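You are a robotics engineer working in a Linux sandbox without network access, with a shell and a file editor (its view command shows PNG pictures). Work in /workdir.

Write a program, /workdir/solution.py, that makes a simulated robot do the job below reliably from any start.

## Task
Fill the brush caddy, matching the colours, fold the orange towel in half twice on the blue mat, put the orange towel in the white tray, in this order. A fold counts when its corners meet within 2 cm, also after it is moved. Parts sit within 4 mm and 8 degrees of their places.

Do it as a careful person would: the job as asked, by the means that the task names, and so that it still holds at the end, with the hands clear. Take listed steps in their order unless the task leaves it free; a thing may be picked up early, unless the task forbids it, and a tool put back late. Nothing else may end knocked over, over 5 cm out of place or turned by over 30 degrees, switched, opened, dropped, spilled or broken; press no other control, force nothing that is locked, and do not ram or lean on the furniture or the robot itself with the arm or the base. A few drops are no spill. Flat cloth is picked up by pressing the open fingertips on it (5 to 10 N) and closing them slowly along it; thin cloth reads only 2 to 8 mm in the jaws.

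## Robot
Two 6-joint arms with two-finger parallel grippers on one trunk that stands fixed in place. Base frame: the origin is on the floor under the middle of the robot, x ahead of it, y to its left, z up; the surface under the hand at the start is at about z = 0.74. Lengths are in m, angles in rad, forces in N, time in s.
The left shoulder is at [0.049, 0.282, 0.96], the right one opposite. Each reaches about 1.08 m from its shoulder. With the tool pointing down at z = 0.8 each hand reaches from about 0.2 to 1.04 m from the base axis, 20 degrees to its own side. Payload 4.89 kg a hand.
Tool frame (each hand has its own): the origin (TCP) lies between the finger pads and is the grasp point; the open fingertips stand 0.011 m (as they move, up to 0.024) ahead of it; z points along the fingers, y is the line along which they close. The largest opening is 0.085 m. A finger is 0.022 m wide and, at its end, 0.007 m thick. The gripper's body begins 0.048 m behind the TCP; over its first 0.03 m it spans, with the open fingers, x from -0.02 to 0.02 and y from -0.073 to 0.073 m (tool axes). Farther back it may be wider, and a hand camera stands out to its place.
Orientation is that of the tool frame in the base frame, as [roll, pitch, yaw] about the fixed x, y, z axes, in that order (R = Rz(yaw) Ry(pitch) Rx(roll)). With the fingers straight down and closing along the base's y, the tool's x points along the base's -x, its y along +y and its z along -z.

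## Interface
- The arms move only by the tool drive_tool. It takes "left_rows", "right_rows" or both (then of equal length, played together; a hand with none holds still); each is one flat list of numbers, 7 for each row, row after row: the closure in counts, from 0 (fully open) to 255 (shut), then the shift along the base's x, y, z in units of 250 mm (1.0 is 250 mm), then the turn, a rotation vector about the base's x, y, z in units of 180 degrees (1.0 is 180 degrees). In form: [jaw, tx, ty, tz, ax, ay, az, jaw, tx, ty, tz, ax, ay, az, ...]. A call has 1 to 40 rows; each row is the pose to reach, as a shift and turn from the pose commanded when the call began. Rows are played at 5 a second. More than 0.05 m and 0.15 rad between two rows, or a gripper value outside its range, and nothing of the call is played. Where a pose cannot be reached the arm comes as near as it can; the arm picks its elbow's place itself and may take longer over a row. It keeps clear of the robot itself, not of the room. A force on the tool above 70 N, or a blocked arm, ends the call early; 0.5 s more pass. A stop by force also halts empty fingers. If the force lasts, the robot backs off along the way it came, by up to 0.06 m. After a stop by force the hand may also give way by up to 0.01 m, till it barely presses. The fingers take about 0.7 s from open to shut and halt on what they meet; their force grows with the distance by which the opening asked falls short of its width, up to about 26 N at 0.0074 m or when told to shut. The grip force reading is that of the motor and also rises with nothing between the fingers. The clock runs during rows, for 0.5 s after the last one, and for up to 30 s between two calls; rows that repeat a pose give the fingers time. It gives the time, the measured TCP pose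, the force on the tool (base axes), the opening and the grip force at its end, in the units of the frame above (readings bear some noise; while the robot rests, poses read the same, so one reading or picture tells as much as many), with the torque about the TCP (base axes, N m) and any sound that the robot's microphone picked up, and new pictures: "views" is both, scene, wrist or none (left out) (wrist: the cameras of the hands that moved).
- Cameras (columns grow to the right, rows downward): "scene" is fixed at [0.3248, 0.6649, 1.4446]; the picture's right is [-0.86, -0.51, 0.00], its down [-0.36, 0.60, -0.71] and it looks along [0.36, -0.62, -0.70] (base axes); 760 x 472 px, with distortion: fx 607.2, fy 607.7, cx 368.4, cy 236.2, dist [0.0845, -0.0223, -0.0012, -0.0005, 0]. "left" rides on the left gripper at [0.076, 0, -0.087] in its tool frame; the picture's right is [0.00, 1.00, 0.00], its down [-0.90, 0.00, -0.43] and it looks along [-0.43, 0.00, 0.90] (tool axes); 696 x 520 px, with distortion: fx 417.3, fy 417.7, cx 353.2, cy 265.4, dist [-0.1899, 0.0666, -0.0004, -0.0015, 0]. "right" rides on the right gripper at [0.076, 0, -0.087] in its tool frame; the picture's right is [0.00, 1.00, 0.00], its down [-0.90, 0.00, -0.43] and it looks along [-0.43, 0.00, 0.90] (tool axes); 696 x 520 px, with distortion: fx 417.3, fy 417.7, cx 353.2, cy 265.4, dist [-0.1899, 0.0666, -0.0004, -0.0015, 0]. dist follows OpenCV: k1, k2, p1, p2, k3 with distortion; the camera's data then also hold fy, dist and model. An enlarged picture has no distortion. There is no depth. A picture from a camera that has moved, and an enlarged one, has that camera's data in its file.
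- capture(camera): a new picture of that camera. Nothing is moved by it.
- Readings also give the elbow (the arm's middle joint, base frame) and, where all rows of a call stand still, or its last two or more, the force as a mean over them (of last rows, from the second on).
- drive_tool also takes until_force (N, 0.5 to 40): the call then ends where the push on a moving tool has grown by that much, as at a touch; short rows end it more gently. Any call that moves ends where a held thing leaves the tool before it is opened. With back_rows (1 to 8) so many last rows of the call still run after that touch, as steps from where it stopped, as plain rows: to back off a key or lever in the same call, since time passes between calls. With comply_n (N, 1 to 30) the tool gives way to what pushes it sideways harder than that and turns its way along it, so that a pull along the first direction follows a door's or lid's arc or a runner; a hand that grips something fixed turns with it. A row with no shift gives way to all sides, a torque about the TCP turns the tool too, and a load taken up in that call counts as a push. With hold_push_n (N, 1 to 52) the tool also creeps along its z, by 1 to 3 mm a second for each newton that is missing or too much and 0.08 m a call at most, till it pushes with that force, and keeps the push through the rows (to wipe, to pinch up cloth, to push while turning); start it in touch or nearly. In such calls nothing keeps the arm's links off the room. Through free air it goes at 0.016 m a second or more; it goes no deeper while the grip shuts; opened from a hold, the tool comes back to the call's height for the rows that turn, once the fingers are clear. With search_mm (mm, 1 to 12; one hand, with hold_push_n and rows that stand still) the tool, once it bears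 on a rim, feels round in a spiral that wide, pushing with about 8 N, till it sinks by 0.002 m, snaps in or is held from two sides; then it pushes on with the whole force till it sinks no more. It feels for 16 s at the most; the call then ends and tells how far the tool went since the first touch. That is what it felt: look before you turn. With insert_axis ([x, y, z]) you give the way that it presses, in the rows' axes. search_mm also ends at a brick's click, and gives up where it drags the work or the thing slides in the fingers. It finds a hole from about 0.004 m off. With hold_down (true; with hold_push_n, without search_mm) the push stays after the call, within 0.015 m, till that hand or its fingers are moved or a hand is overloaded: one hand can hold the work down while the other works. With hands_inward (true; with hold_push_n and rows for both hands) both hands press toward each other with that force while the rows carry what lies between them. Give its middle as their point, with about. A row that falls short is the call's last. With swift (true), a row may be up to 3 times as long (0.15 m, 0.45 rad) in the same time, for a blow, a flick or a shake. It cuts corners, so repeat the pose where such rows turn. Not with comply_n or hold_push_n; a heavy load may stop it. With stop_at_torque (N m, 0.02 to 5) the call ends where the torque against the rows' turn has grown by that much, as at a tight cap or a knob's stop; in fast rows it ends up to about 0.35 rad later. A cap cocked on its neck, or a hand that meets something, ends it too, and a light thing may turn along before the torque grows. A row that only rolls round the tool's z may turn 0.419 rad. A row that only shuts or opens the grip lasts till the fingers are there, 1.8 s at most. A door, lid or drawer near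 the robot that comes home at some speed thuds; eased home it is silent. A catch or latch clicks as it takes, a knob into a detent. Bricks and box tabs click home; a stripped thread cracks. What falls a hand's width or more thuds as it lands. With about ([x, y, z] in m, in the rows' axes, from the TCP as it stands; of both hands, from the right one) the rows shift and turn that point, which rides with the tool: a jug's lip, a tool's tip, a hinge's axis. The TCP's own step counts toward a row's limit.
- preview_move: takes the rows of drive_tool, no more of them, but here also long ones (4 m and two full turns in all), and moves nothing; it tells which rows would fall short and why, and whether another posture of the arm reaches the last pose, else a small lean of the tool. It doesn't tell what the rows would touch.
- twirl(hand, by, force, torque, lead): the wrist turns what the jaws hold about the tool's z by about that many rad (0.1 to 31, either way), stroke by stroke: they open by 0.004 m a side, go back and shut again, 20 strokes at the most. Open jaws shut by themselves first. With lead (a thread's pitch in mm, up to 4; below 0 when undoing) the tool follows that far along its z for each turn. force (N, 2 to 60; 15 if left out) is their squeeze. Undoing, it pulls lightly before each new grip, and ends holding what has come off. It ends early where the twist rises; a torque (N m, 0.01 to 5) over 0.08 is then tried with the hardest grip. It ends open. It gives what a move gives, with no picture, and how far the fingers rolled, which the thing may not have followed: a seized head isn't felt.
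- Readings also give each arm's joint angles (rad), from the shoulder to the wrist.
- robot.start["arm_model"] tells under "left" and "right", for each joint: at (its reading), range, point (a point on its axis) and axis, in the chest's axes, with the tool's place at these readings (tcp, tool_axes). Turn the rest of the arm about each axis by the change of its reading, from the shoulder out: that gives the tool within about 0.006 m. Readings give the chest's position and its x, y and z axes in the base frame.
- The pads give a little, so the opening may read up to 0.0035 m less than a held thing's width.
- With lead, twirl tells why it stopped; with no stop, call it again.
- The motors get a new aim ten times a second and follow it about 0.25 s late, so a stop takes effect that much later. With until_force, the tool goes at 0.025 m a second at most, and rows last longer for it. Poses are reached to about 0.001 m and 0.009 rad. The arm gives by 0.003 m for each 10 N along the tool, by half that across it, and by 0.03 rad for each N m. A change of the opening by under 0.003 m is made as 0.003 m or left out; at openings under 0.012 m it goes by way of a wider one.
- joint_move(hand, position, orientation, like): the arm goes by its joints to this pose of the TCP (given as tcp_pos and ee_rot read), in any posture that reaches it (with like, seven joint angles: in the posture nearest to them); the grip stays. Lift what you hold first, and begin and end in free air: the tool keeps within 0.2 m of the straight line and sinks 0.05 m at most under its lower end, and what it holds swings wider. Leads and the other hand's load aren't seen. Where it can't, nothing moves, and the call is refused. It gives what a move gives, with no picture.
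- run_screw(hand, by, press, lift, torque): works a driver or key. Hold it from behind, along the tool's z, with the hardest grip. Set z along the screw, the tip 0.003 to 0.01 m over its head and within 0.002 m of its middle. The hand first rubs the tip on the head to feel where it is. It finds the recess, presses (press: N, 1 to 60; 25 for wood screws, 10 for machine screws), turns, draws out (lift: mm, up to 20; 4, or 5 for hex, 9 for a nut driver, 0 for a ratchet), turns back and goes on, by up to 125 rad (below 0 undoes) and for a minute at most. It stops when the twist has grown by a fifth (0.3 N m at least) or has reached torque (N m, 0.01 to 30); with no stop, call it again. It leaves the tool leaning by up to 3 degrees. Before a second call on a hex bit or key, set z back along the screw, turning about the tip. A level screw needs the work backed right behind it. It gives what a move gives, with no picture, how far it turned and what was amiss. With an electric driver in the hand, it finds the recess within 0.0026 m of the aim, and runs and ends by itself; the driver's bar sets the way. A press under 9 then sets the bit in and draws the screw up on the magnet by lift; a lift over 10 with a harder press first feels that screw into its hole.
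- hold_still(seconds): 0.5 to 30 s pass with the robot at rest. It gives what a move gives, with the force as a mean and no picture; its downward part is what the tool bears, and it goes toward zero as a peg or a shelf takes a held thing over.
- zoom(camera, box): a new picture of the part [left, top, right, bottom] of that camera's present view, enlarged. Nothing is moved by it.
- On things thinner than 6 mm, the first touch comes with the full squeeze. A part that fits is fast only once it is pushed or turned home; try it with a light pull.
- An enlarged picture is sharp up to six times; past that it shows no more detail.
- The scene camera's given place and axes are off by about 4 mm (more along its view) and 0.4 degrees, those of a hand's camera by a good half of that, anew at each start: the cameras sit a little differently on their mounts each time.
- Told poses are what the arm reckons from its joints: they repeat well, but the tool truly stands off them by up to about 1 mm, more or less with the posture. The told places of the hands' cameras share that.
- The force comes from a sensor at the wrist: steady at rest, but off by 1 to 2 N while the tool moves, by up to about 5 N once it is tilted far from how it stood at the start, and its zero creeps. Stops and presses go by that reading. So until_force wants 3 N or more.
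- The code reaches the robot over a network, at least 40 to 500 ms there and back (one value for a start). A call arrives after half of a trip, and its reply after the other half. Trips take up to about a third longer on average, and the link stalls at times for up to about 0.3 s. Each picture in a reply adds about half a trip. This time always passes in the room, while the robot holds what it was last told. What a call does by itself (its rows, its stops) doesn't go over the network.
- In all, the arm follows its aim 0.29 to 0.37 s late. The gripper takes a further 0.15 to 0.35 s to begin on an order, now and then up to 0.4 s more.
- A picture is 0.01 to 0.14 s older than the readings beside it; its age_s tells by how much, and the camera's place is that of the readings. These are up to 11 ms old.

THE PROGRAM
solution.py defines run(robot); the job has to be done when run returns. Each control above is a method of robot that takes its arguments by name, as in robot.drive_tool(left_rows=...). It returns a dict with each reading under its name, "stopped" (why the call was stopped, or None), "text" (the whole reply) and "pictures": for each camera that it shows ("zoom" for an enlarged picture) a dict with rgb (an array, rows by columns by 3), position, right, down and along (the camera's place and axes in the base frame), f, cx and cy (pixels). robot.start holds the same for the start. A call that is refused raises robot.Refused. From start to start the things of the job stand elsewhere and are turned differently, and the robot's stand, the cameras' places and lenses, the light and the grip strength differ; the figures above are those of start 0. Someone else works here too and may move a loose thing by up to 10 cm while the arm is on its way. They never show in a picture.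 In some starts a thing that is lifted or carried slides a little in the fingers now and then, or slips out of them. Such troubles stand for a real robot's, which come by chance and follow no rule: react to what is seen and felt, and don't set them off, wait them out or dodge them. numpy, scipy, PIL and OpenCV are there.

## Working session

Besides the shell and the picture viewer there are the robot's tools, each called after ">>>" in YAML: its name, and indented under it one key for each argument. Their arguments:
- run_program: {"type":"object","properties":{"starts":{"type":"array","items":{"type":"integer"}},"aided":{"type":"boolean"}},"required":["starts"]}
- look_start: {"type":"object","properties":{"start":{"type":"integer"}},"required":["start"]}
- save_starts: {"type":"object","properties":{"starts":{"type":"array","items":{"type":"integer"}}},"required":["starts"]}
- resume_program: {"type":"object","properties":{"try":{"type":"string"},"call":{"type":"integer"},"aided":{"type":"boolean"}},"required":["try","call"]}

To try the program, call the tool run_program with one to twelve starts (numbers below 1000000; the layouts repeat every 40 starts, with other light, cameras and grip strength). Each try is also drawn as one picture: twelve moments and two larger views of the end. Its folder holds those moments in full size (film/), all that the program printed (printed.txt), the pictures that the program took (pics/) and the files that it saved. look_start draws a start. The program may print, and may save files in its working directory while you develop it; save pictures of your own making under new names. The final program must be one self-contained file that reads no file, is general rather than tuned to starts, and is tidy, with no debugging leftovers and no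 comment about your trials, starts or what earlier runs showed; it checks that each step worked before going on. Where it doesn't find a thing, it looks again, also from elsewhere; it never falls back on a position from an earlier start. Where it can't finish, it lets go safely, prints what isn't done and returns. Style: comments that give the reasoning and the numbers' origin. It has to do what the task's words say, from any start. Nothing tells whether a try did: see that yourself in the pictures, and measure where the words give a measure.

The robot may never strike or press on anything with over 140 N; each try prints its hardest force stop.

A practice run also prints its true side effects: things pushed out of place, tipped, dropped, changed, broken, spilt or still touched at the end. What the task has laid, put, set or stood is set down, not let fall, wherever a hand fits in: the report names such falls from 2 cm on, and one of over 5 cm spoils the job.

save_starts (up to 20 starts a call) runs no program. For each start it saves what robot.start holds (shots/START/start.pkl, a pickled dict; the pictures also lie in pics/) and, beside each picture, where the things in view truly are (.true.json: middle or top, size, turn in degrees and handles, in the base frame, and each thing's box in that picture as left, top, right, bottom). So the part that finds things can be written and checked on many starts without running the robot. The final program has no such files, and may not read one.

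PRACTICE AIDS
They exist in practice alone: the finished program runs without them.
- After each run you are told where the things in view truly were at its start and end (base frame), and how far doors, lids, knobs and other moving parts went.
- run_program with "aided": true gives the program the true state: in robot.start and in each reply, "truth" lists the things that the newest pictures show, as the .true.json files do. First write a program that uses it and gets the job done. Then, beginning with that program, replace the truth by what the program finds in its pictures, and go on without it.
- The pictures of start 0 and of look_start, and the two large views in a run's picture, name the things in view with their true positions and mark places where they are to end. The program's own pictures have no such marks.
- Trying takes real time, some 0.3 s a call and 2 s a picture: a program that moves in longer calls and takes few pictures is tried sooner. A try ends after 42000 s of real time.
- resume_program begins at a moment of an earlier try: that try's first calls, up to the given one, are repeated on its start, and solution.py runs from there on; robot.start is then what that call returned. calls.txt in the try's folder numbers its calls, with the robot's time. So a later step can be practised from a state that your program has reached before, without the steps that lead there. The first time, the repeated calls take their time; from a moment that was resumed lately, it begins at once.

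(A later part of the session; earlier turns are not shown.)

```bash
cd /workdir && cat src/c_caddyvision.py
```

```text
# ---------------------------------------------------------------- seeing the caddy and its parts

# The caddy, measured in pictures from above: a wooden block with two rows of three holes.
# Each hole has a coloured ring 6 mm wide. Listed: place along and across, and radius.
CADDY_HALF = np.array([0.085, 0.0575])
CADDY_TOP = TABLE + 0.036
HOLES = np.array([(-0.056, -0.028, 0.0132), (0.0, -0.028, 0.0132), (0.056, -0.028, 0.0132),
                  (-0.056, 0.028, 0.0183), (0.0, 0.028, 0.0132), (0.056, 0.028, 0.0183)])
RING = 0.006
FILLED_TOP = TABLE + 0.108      # the cap of a bottle that stands in it


class Caddy:
    """Where the caddy stands, and which hole has which colour."""

    def __init__(self, xy, yaw, colours=None):
        self.xy, self.yaw, self.colours = np.array(xy), float(yaw), colours

    def place(self, local):
        along = heading(self.yaw)
        local = np.asarray(local)
        return self.xy + local[..., :1] * along + local[..., 1:2] * left_of(along)

    def hole(self, colour):
        return self.place(HOLES[self.colours.index(colour), :2])

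    def gap(self, xy):
        """How far outside the block these places lie (below 0: inside)."""
        along = heading(self.yaw)
        local = np.stack([(xy - self.xy) @ along, (xy - self.xy) @ left_of(along)], -1)
        over = np.abs(local) - CADDY_HALF
        return np.linalg.norm(np.maximum(over, 0), axis=-1) + np.minimum(over.max(-1), 0)

    def clearance(self, points):
        """The least level gap between these points and the block with all its holes filled."""
        low, high = (points[points[:, 2] < top + 0.005, :2] for top in (CADDY_TOP, FILLED_TOP))
        to_parts = distance(high[:, None], self.place(HOLES[:, :2])) - HOLES[:, 2]
        return min(self.gap(low).min(initial=0.1), to_parts.min(initial=0.1))

    def hull(self, top=FILLED_TOP):
        corners = self.place(CADDY_HALF * np.array([(1, 1), (1, -1), (-1, 1), (-1, -1)]))
        return at_height(corners[:, None], [TABLE, top]).reshape(-1, 3)

    def circles(self, widen):
        """Points and outward normals of a circle round each hole, `widen` off its edge."""
        out = heading(np.linspace(0, 2 * np.pi, 36, endpoint=False))
        xy = self.place(HOLES[:, :2])[:, None] + (HOLES[:, 2, None, None] + widen) * out
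        return at_height(xy, CADDY_TOP), at_height(np.broadcast_to(out, xy.shape), 0)

    def outline(self):
        """Points and normals of all edges of the top."""
        points, normals = np.concatenate([self.circles(0), self.circles(RING)], 1).reshape(2, -1, 3)
        sides = heading(np.arange(4) * np.pi / 2)[:, None]
        border = (sides + np.linspace(-0.95, 0.95, 30)[:, None] * left_of(sides)) * CADDY_HALF
        out = np.repeat(self.place(sides) - self.xy, 30, 1)
        return (np.concatenate([points, at_height(self.place(border), CADDY_TOP).reshape(-1, 3)]),
                np.concatenate([normals, at_height(out, 0).reshape(-1, 3)]))


def caddy_template(yaw, step):
    """What the top should show, turned by `yaw`: weights for wood and for coloured rings."""
    xy = Grid(np.zeros(2), 0.11, step).xy
    local = np.stack([xy @ heading(yaw), xy @ left_of(heading(yaw))], -1)
    off_hole = np.min([distance(local, hole) - hole[2] for hole in HOLES], 0)
    off_block = (np.abs(local) - CADDY_HALF).max(-1)
    rings = (off_hole > 0) & (off_hole < RING)
    face = (off_hole > RING) & (off_block < 0)
    round_it = (off_block > 0) & (off_block < 0.008)
    return face - 1.0 * rings - 0.5 * round_it, rings - 0.5 * face


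def fit_caddy(view, caddy):
    """Set the edges of rings and block on the picture's edges. Gives the caddy and how well
    the part of it that shows fits, from 0 to 1; a true fit gives 0.5 to 0.6."""
    def score(place):
        return view.edge(*Caddy(place[:2], place[2]).outline()).sum()

    place, total = climb(score, [*caddy.xy, caddy.yaw], [0.001, 0.001, 0.015], 4)
    caddy = Caddy(place[:2], place[2], caddy.colours)
    fit = total / max(view.sample(view.free, caddy.outline()[0]).sum(), 60)
    if caddy.colours:
        # The holes repeat, so a caddy moved by just one hole would fit but for its colours.
        rings = [(view.sample(view.colour(colour) * view.free, ring), view.sample(view.free, ring))
                 for colour, ring in zip(caddy.colours, caddy.circles(RING / 2)[0])
                 if colour != "black"]
        right, shown = np.sum(rings, (0, 2))
        fit *= ramp((right + 3) / (shown + 3), 0.3, 0.6)
    return caddy, fit


def find_caddy(view, near, reach):
    """The caddy within `reach` of `near` and how well it fits, from 0 to 1."""
    grid = Grid(near, reach + 0.11, 0.002)
    top = at_height(grid.xy, CADDY_TOP)
    paints = np.max([view.colour(part.colour) for part in PARTS if part.colour != "black"], 0)
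    wood = view.sample(view.colour("wood") * ramp(view.sat, 0.68, 0.56) * view.free, top)
    paint = view.sample(paints * view.free, top)
    trials = []
    for yaw in np.radians(np.arange(0, 360, 4)):
        for_wood, for_paint = caddy_template(yaw, grid.step)
        xy, score = grid.best(grid.match(wood, for_wood) + grid.match(paint, for_paint))
        trials.append((score, *xy, yaw))
    score, x, y, yaw = max(trials)
    # The block looks nearly the same turned half round; only the rings' sizes tell.
    both = [fit_caddy(view, Caddy((x, y), yaw + turn)) for turn in (0, np.pi)]
    return max(both, key=lambda found: found[1])[0], score


def read_ring_colours(view, caddy):
    """The colour of each hole, or None if some ring doesn't show its colour."""
    rings = caddy.circles(RING / 2)[0]
    match = np.zeros((len(HOLES), len(PARTS)))
    for k, part in enumerate(PARTS):
        # The black ring shines grey under a lamp, so it is told by having no colour.
        has = ramp(view.sat, 0.4, 0.25) if part.colour == "black" else view.colour(part.colour)
        fits = np.abs(HOLES[:, 2] - part.radius) < 0.003
        match[:, k] = view.sample(has * view.free, rings).mean(1) * fits
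    holes, parts = optimize.linear_sum_assignment(-match)
    return [PARTS[k].colour for k in parts] if match[holes, parts].min() > 0.25 else None


class Part:
    """A brush or bottle: a coloured cylinder, with bristles or a cap from `body` up to `height`."""

    def __init__(self, colour, kind):
        self.colour, self.name = colour, f"{colour} {kind}"
        # Measured in side views. A bottle's lowest 10 mm are clear, so its colour begins higher.
        # It is gripped high on the body, so that the fingers stay over its neighbours in the caddy.
        sizes = {"brush": (0.012, 0.0, 0.07, 0.088, 0.055),
                 "bottle": (0.0173, 0.01, 0.072, 0.1, 0.06)}
        self.radius, self.clear, self.body, self.height, self.grip = sizes[kind]

    def hull(self, foot, axis=UP):
        """Points round both ends."""
        across = unit(np.cross(axis, [0.6, 0.7, 0.4]))
        turn = heading(np.linspace(0, 2 * np.pi, 12, endpoint=False))
        rim = (self.radius + 0.001) * turn @ [across, np.cross(axis, across)]
        return np.concatenate([foot + rim, foot + self.height * axis + rim])


PARTS = [Part(colour, "brush") for colour in ("red", "green", "yellow", "black")]
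PARTS += [Part(colour, "bottle") for colour in ("teal", "purple")]
TOP_RADIUS = 0.0112     # of the bristles and of the cap alike


def sight_lines(view, foot, axis):
    """Directions square to a cylinder's axis: away from the camera and sideways; and the slant."""
    ray = unit(foot + 0.035 * axis - view.origin)
    across = ray - axis * np.sum(ray * axis, -1, keepdims=True)
    return unit(across), np.cross(axis, unit(across)), np.linalg.norm(across, axis=-1)


def part_score(view, has, part, foot, axis=UP, lowest=0.0):
    """How well the part's colour fits the picture with its foot at these places, and how much
    of it shows there. What is nearer its foot than `lowest` is hidden."""
    away, side, slant = sight_lines(view, foot, axis)
    r = part.radius
    along = np.linspace(max(part.clear, lowest) + 0.006, part.body - 0.006, 4)

    def ribs(offsets, along=along):
        return np.stack([foot + offset + t * axis for offset in offsets for t in along], -2)

    body = ribs([r * (np.sin(a) * side - np.cos(a) * away) for a in (-0.8, 0, 0.8)])
    free = view.sample(view.free, body)
    score = (view.sample(has, body) * free).sum(-1) / np.maximum(free.sum(-1), 1)
    not_there = [(0.8, ribs([(r + 0.005) * side, -(r + 0.005) * side]))]
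    if not lowest:
        not_there.append((0.3, ribs([-(r + 0.002) * away], [-0.004, -0.01])))
    if part.colour != "black":      # bristles may be black
        not_there.append((0.3, ribs([0 * away], [part.height])))
    for weight, points in not_there:
        score -= weight * view.sample(has, points).mean(-1)
    # Seen along its axis, a part shows next to nothing of its side.
    return score, free.mean(-1) * ramp(slant, 0.03, 0.25)


def joint_score(views, maps, part, foot, axis=UP, lowest=0.0):
    """The part's score over several pictures, each counting as far as it shows the part."""
    scores, shown = np.swapaxes([part_score(view, has, part, foot, axis, lowest)
                                 for view, has in zip(views, maps)], 0, 1)
    return (scores * shown).sum(0) / (shown.sum(0) + 0.2)


def colour_maps(views, part):
    return [view.colour(part.colour) * view.free for view in views]


def find_part(views, part, grid, caddy, axes=(UP,)):
    """The most likely foot of the part, its axis (one of `axes`), and the score. It stands or
    lies on the table, or else lies on top of the caddy."""
    maps, trials = colour_maps(views, part), []
    on_caddy = caddy.gap(grid.xy) < part.radius - 0.004
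    for axis in axes:
        height = np.where(on_caddy, CADDY_TOP, TABLE) + part.radius * (1 - axis[2])
        feet = at_height(grid.xy - part.body / 2 * axis[:2], height)    # the grid is of middles
        # On the caddy the part's own ring alone scores about 0.2.
        scores = joint_score(views, maps, part, feet, axis) - on_caddy * (1 if axis[2] else 0.2)
        trials.append((feet.reshape(-1, 3)[scores.argmax()], axis, scores.max()))
    return max(trials, key=lambda trial: trial[2])


LEVEL_AXES = at_height(heading(np.arange(16) * np.pi / 8), 0)


def outline_score(view, has, part, foot, axis=UP):
    """How well the part's two side lines lie on edges of the picture, with its colour inside."""
    out = sight_lines(view, foot, axis)[1] * np.array([1, -1])[:, None, None]
    along = np.linspace(part.clear + 0.004, part.body - 0.008, 14)[:, None]
    points = foot + along * axis + part.radius * out
    return (view.edge(points, out) * (0.3 + view.sample(has, points - 0.003 * out))).mean()


def fit_standing(views, part, foot):
    """The exact foot of a standing part; each picture fixes it across its line of sight."""
    maps = [view.colour(part.colour) for view in views]

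    def score(xy):
        return np.mean([outline_score(view, has, part, at_height(xy, TABLE))
                        for view, has in zip(views, maps)])

    trials = Grid(foot, 0.005, 0.001).xy.reshape(-1, 2)
    return at_height(climb(score, max(trials, key=score), [0.0005, 0.0005], 2)[0], TABLE)


def fit_lying(views, part, foot, axis):
    """The exact foot and axis of a lying part. Its top is the end that shows bristles or a cap."""
    maps = colour_maps(views, part)
    middle = foot + part.body / 2 * axis

    def laid(place):
        axis = at_height(heading(place[2]), 0)
        return at_height(place[:2], foot[2]) - part.body / 2 * axis, axis

    def score(place):
        lines = [outline_score(view, has, part, *laid(place)) for view, has in zip(views, maps)]
        return joint_score(views, maps, part, *laid(place)) + np.mean(lines)

    def busy_top(foot, axis):
        across = np.cross(UP, axis)
        along = np.linspace(part.body + 0.005, part.height - 0.003, 8)[:, None, None]
        aside = np.linspace(-TOP_RADIUS - 0.001, TOP_RADIUS + 0.001, 40)[:, None]
        points = foot + along * axis + aside * across
        return np.mean([view.edge(points, across).mean() for view in views])

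    both = [laid(climb(score, [*middle[:2], bearing(axis) + turn], [0.004, 0.004, 0.1])[0])
            for turn in (0, np.pi)]
    return max(both, key=lambda found: busy_top(*found))


MAT_HALF = 0.21     # the mat is square and lies square to the robot


def find_mat(views, near, reach):
    """The mat's middle: where blue and the towel's orange fill its square. And the score."""
    grid = Grid(near, reach + MAT_HALF + 0.04, 0.005)
    table = at_height(grid.xy, TABLE)
    seen = sum(view.sample((2 * np.maximum(view.colour("blue"), view.colour("orange")) - 1)
                           * view.free, table) for view in views)
    inside = np.abs(Grid(np.zeros(2), MAT_HALF + 0.04, grid.step).xy).max(-1) <= MAT_HALF
    return grid.best(grid.match(np.clip(seen, -1, 1), 2.0 * inside - 1))
```

```bash
cd /workdir && cat src/d_caddy.py
```

```text
# ---------------------------------------------------------------- filling the caddy

HOLE_FLOOR = TABLE + 0.008      # felt with a part
HOLE_DEPTH = CADDY_TOP - HOLE_FLOOR
PAD = 0.012     # the middle of the pads' hold lies this far ahead of the TCP
# A foot carried this high clears a seated bottle, also after sliding 25 mm in the fingers.
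CARRY = HOLE_FLOOR + 0.1 + 0.027
NEAR = CADDY_TOP + 0.04     # from here down a foot goes by feel
# A lying part is gripped with the tool pitched by this much toward its foot. A quarter turn
# later it stands, with the tool pitched about as much the other way.
LYING_PITCH = -0.85


class CaddyJob:
    """The left hand puts each part into the hole of its colour."""

    hand = "left"

    def __init__(self, rig, mat):
        self.rig, self.mat = rig, mat
        self.caddy = None
        self.loose = {}     # part -> foot and axis, for those not yet in their holes
        self.seated = set()
        self.tried = set()
        self.surveys = 0

    def run(self):
        for _ in range(12):
            try:
                self.survey()
                for part in sorted(self.loose, key=self.rank):
                    self.put_in(part)
            except Failed as trouble:
                print(f"{trouble}; looking again")
                self.let_go()
            if len(self.seated) == len(PARTS):
                return
        raise Failed("not in the caddy: "
                     + ", ".join(part.name for part in PARTS if part not in self.seated))

    def rank(self, part):
        """A part that lies on the caddy comes first, as it covers holes. Then those that stand, as
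        they may be in the way of a fallen one; and the low brushes before the bottles, so that
        the hand seldom works beside a bottle."""
        foot, axis = self.loose[part]
        return foot[2] < CADDY_TOP, axis[2] < 0.5, part in self.tried, PARTS.index(part)

    # ------------------------------------------------------------ looking

    def above(self, xy, z, yaw=0.0, lean=(0.0, 0.0)):
        return self.rig.reaching(self.hand, at_height(xy, z), yaw, lean)

    def survey(self):
        """Find the caddy and the parts, left of the mat, from three places high up."""
        # Each new survey stands a little elsewhere, to see what was hidden from the last.
        middle = self.mat + [0, 0.33] + 0.06 * heading(2.4 * self.surveys) * min(self.surveys, 1)
        self.surveys += 1
        stands = [((-0.15, -0.2), 0.5, -0.1), ((-0.15, 0.22), -0.5, -0.1), ((0.04, 0), 0, -0.25)]
        views = [self.rig.look(self.hand, self.above(middle + off, 1.1, yaw, back * heading(yaw)),
                               opening=OPEN) for off, yaw, back in stands]
        self.inspect_caddy(max((find_caddy(view, middle, 0.33) for view in views),
                               key=lambda found: found[1])[0])
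        self.loose = {}
        for part in self.tried - self.seated:       # it may have slipped into its hole
            if self.shows_in_hole(views, part):
                self.seated.add(part)
        # The area searched begins at the table's near edge, just before the mat's.
        area = self.mat + [0.1, 0.3], 0.345
        # Black comes last: shadows and bristles are dark too, so all that is known is left out.
        for part in sorted(set(PARTS) - self.seated, key=lambda part: part.colour == "black"):
            if part.colour == "black":
                self.hide_known(views, block=part not in self.tried)
            found = [find_part(views, part, Grid(*area, 0.004), self.caddy)]
            if part in self.tried or (found[0][2] < 0.5 and self.surveys > 1):
                found.append(find_part(views, part, Grid(*area, 0.007), self.caddy, LEVEL_AXES))
            foot, axis, score = max(found, key=lambda trial: trial[2])
            if score > 0.25:
                self.loose[part] = foot, axis

    def inspect_caddy(self, rough):
        """Fit the caddy from close by and, the first time, read the colours of its rings."""
        colours = self.caddy and self.caddy.colours
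        for yaw in (0.0, -0.8, 0.8):
            view = self.rig.look(self.hand, self.above(rough.xy, CARRY + 0.06, yaw))
            caddy, fit = fit_caddy(view, Caddy(rough.xy, rough.yaw, colours))
            if fit < 0.35:
                caddy, _ = find_caddy(view, rough.xy, 0.12)
                caddy, fit = fit_caddy(view, Caddy(caddy.xy, caddy.yaw, colours))
            caddy.colours = colours or read_ring_colours(view, caddy)
            if fit >= 0.35 and caddy.colours:
                self.caddy = caddy
                return
        raise Failed("the caddy and its coloured rings were not seen")

    def seat(self, part):
        return at_height(self.caddy.hole(part.colour), HOLE_FLOOR)

    def shows_in_hole(self, views, part):
        # In the caddy the black handle mirrors the wood, so only its darkness tells. The limits
        # lie halfway between the scores of an empty hole and of a filled one.
        colour, least = ("dark", 0.4) if part.colour == "black" else (part.colour, 0.25)
        maps = [view.colour(colour) * view.free for view in views]
        return joint_score(views, maps, part, self.seat(part), lowest=HOLE_DEPTH) > least

    def known(self, but=None):
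        """Each part whose place is known, with its foot and axis."""
        places = {**self.loose, **{part: (self.seat(part), UP) for part in self.seated}}
        return [(part, *place) for part, place in places.items() if part is not but]

    def hide_known(self, views, but=None, block=False):
        for view in views:
            if block:
                view.hide(self.caddy.hull(CADDY_TOP))
            for part, foot, axis in self.known(but):
                view.hide(part.hull(foot, axis), 1)

    def locate(self, part, yaw):
        """Find a loose part exactly, from two sides, ending over it at about this yaw."""
        foot, axis = self.loose[part]
        middle = foot + part.body / 2 * axis
        aside = -1.2 if yaw > bearing(self.rig.outward(self.hand, middle)) else 1.2
        # From right above, the black handle mirrors the table and looks grey.
        back = 0.035 * (part.colour == "black")
        stands = [self.above(middle[:2] - back * heading(turn), CARRY + 0.025, turn)
                  for turn in (yaw + aside, yaw)]
        views = [self.rig.look(self.hand, stand, opening=self.wide(part)) for stand in stands]
        grid = Grid(middle, 0.04, 0.0025)
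        foot, axis, score = max((find_part(views, part, grid, self.caddy, axes)
                                 for axes in ([UP], LEVEL_AXES)), key=lambda trial: trial[2])
        if axis[2]:
            foot = fit_standing(views, part, foot)
        else:
            foot, axis = fit_lying(views, part, foot, axis)
        # Someone may have moved it between the two pictures, so the last must show it by itself.
        last, shown = part_score(views[-1], views[-1].colour(part.colour), part, foot, axis)
        if score < 0.3 or (shown > 0.5 and last < 0.15):
            raise Failed(f"the {part.name} is not where it was seen before")
        self.loose[part] = foot, axis
        return foot, axis

    def follow_caddy(self, view):
        """Fit the caddy anew, as it may have been moved. Gives how far it was off."""
        caddy, fit = fit_caddy(view, self.caddy)
        if fit < 0.35:
            caddy, _ = find_caddy(view, self.caddy.xy, 0.12)
            caddy, fit = fit_caddy(view, Caddy(caddy.xy, caddy.yaw, self.caddy.colours))
        if fit < 0.35:
            raise Failed("the caddy is not where it was")
        off = distance(caddy.place(HOLES[:, :2]), self.caddy.place(HOLES[:, :2])).max()
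        self.caddy = caddy
        return off

    # ------------------------------------------------------------ planning

    @staticmethod
    def wide(part):
        return 2 * part.radius + 0.02

    @staticmethod
    def holding(point, yaw, pitch):
        """The pads' hold at this point. The jaws' line is level, so a part that is taken upright
        is upright again wherever the tool has the same pitch about that line."""
        return Pose(point, yaw, pitch * heading(yaw), PAD)

    def lifted(self, pose, z):
        """The same hold at height z, leaning more if the reach needs it."""
        return self.rig.reaching(self.hand, at_height(pose.point(PAD), z), pose.yaw, pose.lean, PAD)

    def room(self, pose, points, part):
        """The least gap between the hand, coming straight down to this pose, and other things."""
        points = pose.pos + points @ pose.rot.T
        gaps = [0.02, *self.caddy.gap(points[points[:, 2] < CADDY_TOP + 0.002, :2])]
        for thing, foot, axis in self.known(but=part):
            if axis[2]:
                discs = [(foot, thing.radius, foot[2] + thing.body + 0.003),
                         (foot, TOP_RADIUS, foot[2] + thing.height)]
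            else:
                discs = [(foot + along * axis, thing.radius, foot[2] + thing.radius)
                         for along in np.linspace(0.005, thing.height - 0.005, 5)]
            for centre, radius, top in discs:
                gaps.extend(distance(points[points[:, 2] < top + 0.002], centre) - radius - 0.001)
        return min(gaps)

    def within_reach(self, pose):
        """Can the hand be here and 7 cm higher, with its wrist well inside its range?"""
        outward = bearing(self.rig.outward(self.hand, pose.pos))
        return (self.rig.spare_reach(self.hand, pose.shifted(0.07 * UP)) > 0.008
                and self.rig.spare_fold(self.hand, pose) > 0
                and abs(pose.yaw - outward) < 2.2)

    def best_hold(self, part, foot, pitch):
        """Of the holds on an upright part, the one with most room; and that room."""
        outward = bearing(self.rig.outward(self.hand, foot))
        points = hand_points(self.wide(part))
        trials = [(-1.0, -1.0, None)]
        for turn in np.arange(-1.6, 1.61, 0.1):
            pose = self.holding(foot + part.grip * UP, outward + turn, pitch)
            if self.within_reach(pose):
                room = self.room(pose, points, part)
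                trials.append((room - 0.003 * abs(turn), room, pose))
        _, room, pose = max(trials, key=lambda trial: trial[0])
        return pose, room

    def plan(self, part):
        """How to hold a standing part: with the least pitch that reaches both it and its hole."""
        trials = []
        for pitch in sorted(0.05 * np.arange(-4, 11), key=abs):
            pose, room = self.best_hold(part, self.loose[part][0], pitch)
            room = min(room, self.best_hold(part, self.seat(part), pitch)[1], 0.004)
            trials.append((room - 0.004 * abs(pitch), pose, pitch))
            if room == 0.004:
                break
        room, pose, pitch = max(trials, key=lambda trial: trial[0])
        if room < -0.008:
            raise Failed(f"the hand can't get at the {part.name} or its hole")
        return pose, pitch

    def righting(self, part, middle, yaw):
        """The two holds that stand up a part lying here toward `yaw`; None if there is no room."""
        taken = self.holding(at_height(middle, TABLE + part.radius + 0.004), yaw, LYING_PITCH)
        stood = self.holding(at_height(middle, TABLE + part.body / 2), yaw, LYING_PITCH + np.pi / 2)
        points = hand_points(self.wide(part))
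        if all(self.within_reach(pose) and self.room(pose, points, part) > 0.012
               for pose in (taken, stood)):
            return taken, stood
        return None

    def free_spots(self, part, near):
        """Places on the table left of the mat that are well clear of all things, nearest first."""
        xy = Grid(self.mat + [0, 0.38], 0.18, 0.03).xy.reshape(-1, 2)
        clear = (self.caddy.gap(xy) > 0.07) & (distance(xy, self.rig.axis[self.hand]) < 0.75)
        for _, foot, _ in self.known(but=part):
            clear &= distance(xy, foot) > 0.09
        return sorted(xy[clear], key=lambda spot: distance(spot, near))

    # ------------------------------------------------------------ moving

    def put_in(self, part):
        self.tried.add(part)
        foot, axis = self.loose[part]
        yaw = self.plan(part)[0].yaw if axis[2] else bearing(self.rig.outward(self.hand, foot))
        if not self.locate(part, yaw)[1][2]:
            self.stand_up(part)
            if not self.locate(part, self.plan(part)[0].yaw)[1][2]:
                raise Failed(f"the {part.name} fell over again")
        hold, pitch = self.plan(part)
        self.take(part, hold)
        try:
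            self.insert(part, pitch)
        except Failed:
            if self.holds(part):
                self.put_aside(part, pitch)
            raise
        # It was felt to go down where the hole was seen; so it is in, if the caddy has stayed put.
        view = self.rig.look(self.hand, self.above(self.seat(part), CARRY + 0.04,
                                                   self.rig.pose(self.hand).yaw))
        view.hide(part.hull(self.seat(part)))
        self.hide_known([view])
        if self.follow_caddy(view) > 0.008:
            raise Failed(f"the caddy has moved while the {part.name} was put in")
        self.seated.add(part)

    def holds(self, part):
        # The pads give by up to 3.5 mm, and a brush's collar is 2.5 mm wider than its handle.
        opening = self.rig.opening(self.hand)
        return not self.rig.asked[self.hand] and 0.018 < opening < 2 * part.radius + 0.006

    def check_held(self, part):
        if not self.holds(part):
            raise Failed(f"the {part.name} is not between the jaws")

    def take(self, part, hold, lift=CARRY):
        """Come down on the part by feel, grip it and lift its foot to `lift`."""
        rig, hand = self.rig, self.hand
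        over = self.lifted(hold, CARRY + 0.01)
        rig.go(hand, over, hold.shifted(0.06 * UP), opening=self.wide(part), rest=1)
        if rig.go(hand, hold, speed=0.025, until_force=6):
            raise Failed(f"the fingers met something on the way down to the {part.name}")
        rig.go(hand, opening=0.0, rest=1)
        self.check_held(part)
        del self.loose[part]
        rig.go(hand, hold.shifted(0.06 * UP), self.lifted(hold, lift + part.grip), speed=0.15)
        self.check_held(part)

    def lower(self, hold, above=0.035, speed=0.02):
        """Bring the hold down by feel till the part stands on something. Gives how far above
        `hold` that was; a part that has slid in the fingers stands early."""
        rig, hand = self.rig, self.hand
        rig.go(hand, hold.shifted(above * UP), speed=0.15, rest=1)
        rig.go(hand, hold.shifted(-0.006 * UP), speed=speed, until_force=5)
        return rig.pose(hand).pos[2] - hold.pos[2]

    def insert(self, part, pitch):
        rig, hand = self.rig, self.hand
        # Look from the carrying height, then from just over the hole, till the caddy stays put.
        height = CARRY
        for _ in range(6):
            hold, _ = self.best_hold(part, self.seat(part), pitch)
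            if hold is None:
                raise Failed(f"the hole for the {part.name} is out of reach")
            view = rig.look(hand, self.lifted(hold, height + part.grip))
            self.check_held(part)
            held = view.tool.point(PAD)
            view.hide(np.concatenate([part.hull(held - (part.grip + slid) * UP)
                                      for slid in (0, 0.02)]), 3)
            self.hide_known([view])
            if self.follow_caddy(view) > 0.008:
                rig.go(hand, self.lifted(view.tool, CARRY + part.grip))
                height = CARRY
            elif height == CARRY:
                height = NEAR
            else:
                break
        else:
            raise Failed("the caddy keeps moving")
        hold = self.holding(self.seat(part) + part.grip * UP, hold.yaw, pitch)
        short = self.lower(hold, NEAR - HOLE_FLOOR - 0.005, speed=0.015)
        self.check_held(part)
        if short > HOLE_DEPTH - 0.006:      # on the rim: the hole has little over 1 mm of play
            rig.go(hand, least=2, hold_push_n=9, search_mm=5, insert_axis=[0, 0, -1])
            short = rig.pose(hand).pos[2] - hold.pos[2]
        if short > HOLE_DEPTH - 0.003:
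            raise Failed(f"the {part.name} doesn't go into its hole")
        self.let_go()

    def put_aside(self, part, pitch):
        """Stand the held part on a free spot of the table."""
        here = self.rig.pose(self.hand)
        self.rig.go(self.hand, self.lifted(here, CARRY + part.grip), speed=0.15)
        for spot in self.free_spots(part, here.pos):
            hold, room = self.best_hold(part, at_height(spot, TABLE), pitch)
            if room > 0.01:
                self.rig.go(self.hand, self.lifted(hold, CARRY + part.grip))
                self.lower(hold, above=0.06)
                return

    def stand_up(self, part):
        """Stand a fallen part on its foot, after laying it elsewhere if it has no room here."""
        rig, hand = self.rig, self.hand
        for _ in range(3):
            foot, axis = self.loose[part]
            middle = foot + part.body / 2 * axis
            outward = bearing(rig.outward(hand, middle))
            holds = self.righting(part, middle, wrap(bearing(axis), outward))
            if holds:
                break
            self.lay_elsewhere(part, middle, wrap(bearing(axis), outward), outward)
            if self.locate(part, rig.pose(hand).yaw)[1][2]:
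                return
        else:
            raise Failed(f"there is no room to stand the {part.name} up")
        taken, stood = holds
        self.take(part, taken, lift=TABLE + 0.03)
        rig.go(hand, stood.shifted(0.05 * UP), turn=0.5)
        self.check_held(part)
        self.lower(stood, above=0.025, speed=0.012)
        self.loose[part] = at_height(middle, TABLE), UP
        self.let_go()

    def lay_elsewhere(self, part, middle, toward, outward):
        """Take a lying part from above and lay it crosswise on a free spot."""
        rig, hand = self.rig, self.hand
        yaw = outward + wrap(2 * (toward - outward)) / 2     # either end may be ahead
        points = hand_points(self.wide(part))
        # With the fingertips 3 mm over what it lies on, the pads reach below the part's middle.
        middle = middle + (0.016 - part.radius) * UP
        holds = [self.holding(middle + along * at_height(heading(toward), 0), yaw, pitch)
                 for pitch in (0, 0.2, -0.2, 0.4, -0.4) for along in (0, 0.015, -0.015, 0.028)]
        hold = max(holds, key=lambda pose: min(self.room(pose, points, part), 0.005)
                   - (not self.within_reach(pose)))
        for spot, side in itertools.product(self.free_spots(part, middle), (1, -1)):
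            ahead = bearing(rig.outward(hand, spot))
            to_yaw = yaw + wrap(ahead + side * np.pi / 2 - toward)
            if abs(to_yaw - ahead) < 1.7 and self.righting(part, spot, ahead + side * np.pi / 2):
                break
        else:
            raise Failed(f"there is no free spot for the {part.name}")
        self.take(part, hold)
        laid = self.holding(at_height(spot, TABLE + 0.016), to_yaw, hold.lean @ heading(yaw))
        rig.go(hand, self.lifted(laid, CARRY + part.grip))
        self.check_held(part)
        self.lower(laid, above=0.025, speed=0.012)
        axis = at_height(heading(ahead + side * np.pi / 2), 0)
        self.loose[part] = at_height(spot, TABLE + part.radius) - part.body / 2 * axis, axis
        self.let_go()

    def let_go(self):
        """Open by a little and rise straight up, clear of all parts."""
        rig, hand = self.rig, self.hand
        if not rig.asked[hand]:
            rig.go(hand, opening=rig.opening(hand) + 0.016, rest=1)
        pose = rig.pose(hand)
        if pose.point(PAD)[2] < CARRY:
            rig.go(hand, pose.shifted(0.04 * UP), self.lifted(pose, CARRY + 0.02), speed=0.15)
```

```bash
cd /workdir && cut -c1-150 runs/093_start407/calls.txt | tail -100; ls runs/093_start407/pics | grep png | tr '\n' ' '; ls dev
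```

```text
29 90.1 s drive_tool
30 92.1 s drive_tool
31 93.6 s drive_tool
32 94.8 s drive_tool
33 98.9 s drive_tool
34 101.7 s drive_tool
35 104.1 s drive_tool
36 110.0 s drive_tool
37 117.3 s drive_tool
38 120.1 s drive_tool
39 121.7 s drive_tool
40 125.1 s drive_tool
41 126.8 s drive_tool
42 128.6 s drive_tool
43 130.3 s drive_tool
44 131.8 s drive_tool
45 133.0 s drive_tool
46 138.4 s drive_tool
47 140.0 s drive_tool
48 141.5 s drive_tool
49 142.7 s drive_tool
50 146.1 s drive_tool
51 148.9 s drive_tool
52 150.6 s drive_tool
53 153.9 s drive_tool
54 155.7 s drive_tool
55 157.4 s drive_tool
56 159.4 s drive_tool
57 160.8 s drive_tool
58 162.0 s drive_tool
59 167.3 s drive_tool
60 169.0 s drive_tool
61 170.6 s drive_tool
62 171.7 s drive_tool
63 175.0 s drive_tool
64 177.7 s drive_tool
65 179.4 s drive_tool
66 182.7 s drive_tool
67 185.2 s drive_tool
68 187.1 s drive_tool
69 189.0 s drive_tool
70 190.5 s drive_tool
71 191.7 s drive_tool
72 197.2 s drive_tool
73 198.7 s drive_tool
74 200.2 s drive_tool
75 201.4 s drive_tool
76 203.6 s drive_tool
77 206.4 s drive_tool
78 208.1 s drive_tool
79 211.2 s drive_tool
80 213.5 s drive_tool
81 215.2 s drive_tool
82 217.0 s drive_tool
83 218.4 s drive_tool
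84 219.6 s drive_tool
85 224.9 s drive_tool
86 226.6 s drive_tool
87 228.2 s drive_tool
88 229.3 s drive_tool
89 232.3 s drive_tool
90 235.1 s drive_tool
91 237.7 s drive_tool
92 244.0 s drive_tool
93 248.5 s drive_tool
94 251.3 s drive_tool
95 253.6 s drive_tool
96 259.8 s drive_tool
97 264.9 s drive_tool
98 267.6 s drive_tool
99 270.2 s drive_tool
100 276.4 s drive_tool
101 281.1 s drive_tool
102 283.9 s drive_tool
103 286.3 s drive_tool
104 292.7 s drive_tool
105 297.2 s drive_tool
106 300.0 s drive_tool
107 302.4 s drive_tool
108 308.1 s drive_tool
109 313.0 s drive_tool
110 315.8 s drive_tool
111 318.2 s drive_tool
112 324.4 s drive_tool
113 328.9 s drive_tool
114 331.7 s drive_tool
115 334.1 s drive_tool
116 340.3 s drive_tool
117 345.2 s drive_tool
118 348.0 s drive_tool
119 350.4 s drive_tool
120 356.3 s drive_tool
121 361.4 s drive_tool
122 364.1 s drive_tool
123 366.5 s drive_tool
124 372.8 s drive_tool
125 377.3 s drive_tool
126 380.1 s drive_tool
127 383.4 s drive_tool
128 390.2 s drive_tool
000_left.png 000_right.png 000_scene.png 001_right.png 002_left.png 003_left.png 005_left.png 006_left.png 008_left.png 010_left.png 016_left.png 018_left.png 024_left.png 025_left.png 027_left.png 033_left.png 035_left.png 043_left.png 044_left.png 046_left.png 047_left.png 048_left.png 050_left.png 052_left.png 058_left.png 059_left.png 066_left.png 067_left.png 068_left.png 075_left.png 076_left.png 082_left.png 083_left.png 084_left.png 091_left.png 092_left.png 098_left.png 099_left.png 100_left.png 106_left.png 107_left.png 113_left.png 114_left.png 116_left.png 117_left.png 118_left.png 119_left.png 121_left.png 122_left.png 123_left.png 124_left.png 126_left.png 127_left.png 128_left.png 129_left.png 131_left.png 132_left.png 133_left.png 134_left.png 136_left.png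 137_left.png 138_left.png 139_left.png 141_left.png 142_left.png 143_left.png 144_left.png 145_left.png 147_left.png 148_left.png 149_left.png 150_left.png 151_left.png 153_left.png 154_left.png 155_left.png 156_left.png 157_left.png 159_left.png 160_left.png 161_left.png 162_left.png black
c1.py
cases
cs.py
e1.py
e2.py
e3.py
e4.py
e5.py
e6.py
e7.py
e8.py
ed.py
ends.py
fold2.pkl
geo.py
hooks.py
lib0.py
loc
mont.py
off.py
pk
s1.py
s10.py
s11.py
s12.py
s13.py
s14.py
s15.py
s16.py
s17.py
s18.py
s19.py
s2.py
s20.py
s21.py
s22.py
s23.py
s24.py
s25.py
s26.py
s27.py
s28.py
s29.py
s3.py
s30.py
s31.py
s32.py
s33.py
s34.py
s35.py
s36.py
s37.py
s38.py
s39.py
s4.py
s40.py
s41.py
s42.py
s43.py
s44.py
s45.py
s46.py
s47.py
s48.py
s49.py
s5.py
s50.py
s51.py
s52.py
s53.py
s54.py
s55.py
s56.py
s57.py
s58.py
s59.py
s6.py
s60.py
s61.py
s62.py
s63.py
s64.py
s65.py
s66.py
s67.py
s68.py
s69.py
s7.py
s70.py
s71.py
s72.py
s73.py
s74.py
s75.py
s76.py
s77.py
s78.py
s79.py
s8.py
s9.py
t1.py
t2.py
t3.py
t4.py
t5.py
t6.py
t7.py
t8.py
t9.py
tail1.py
tail2.py
tail3.py
tail4.py
tail5.py
tick
un.py
x1.py
x10.py
x11.py
x12.py
x13.py
x14.py
x15.py
x16.py
x17.py
x2.py
x3.py
x4.py
x5.py
x6.py
x7.py
x8.py
x9.py
```

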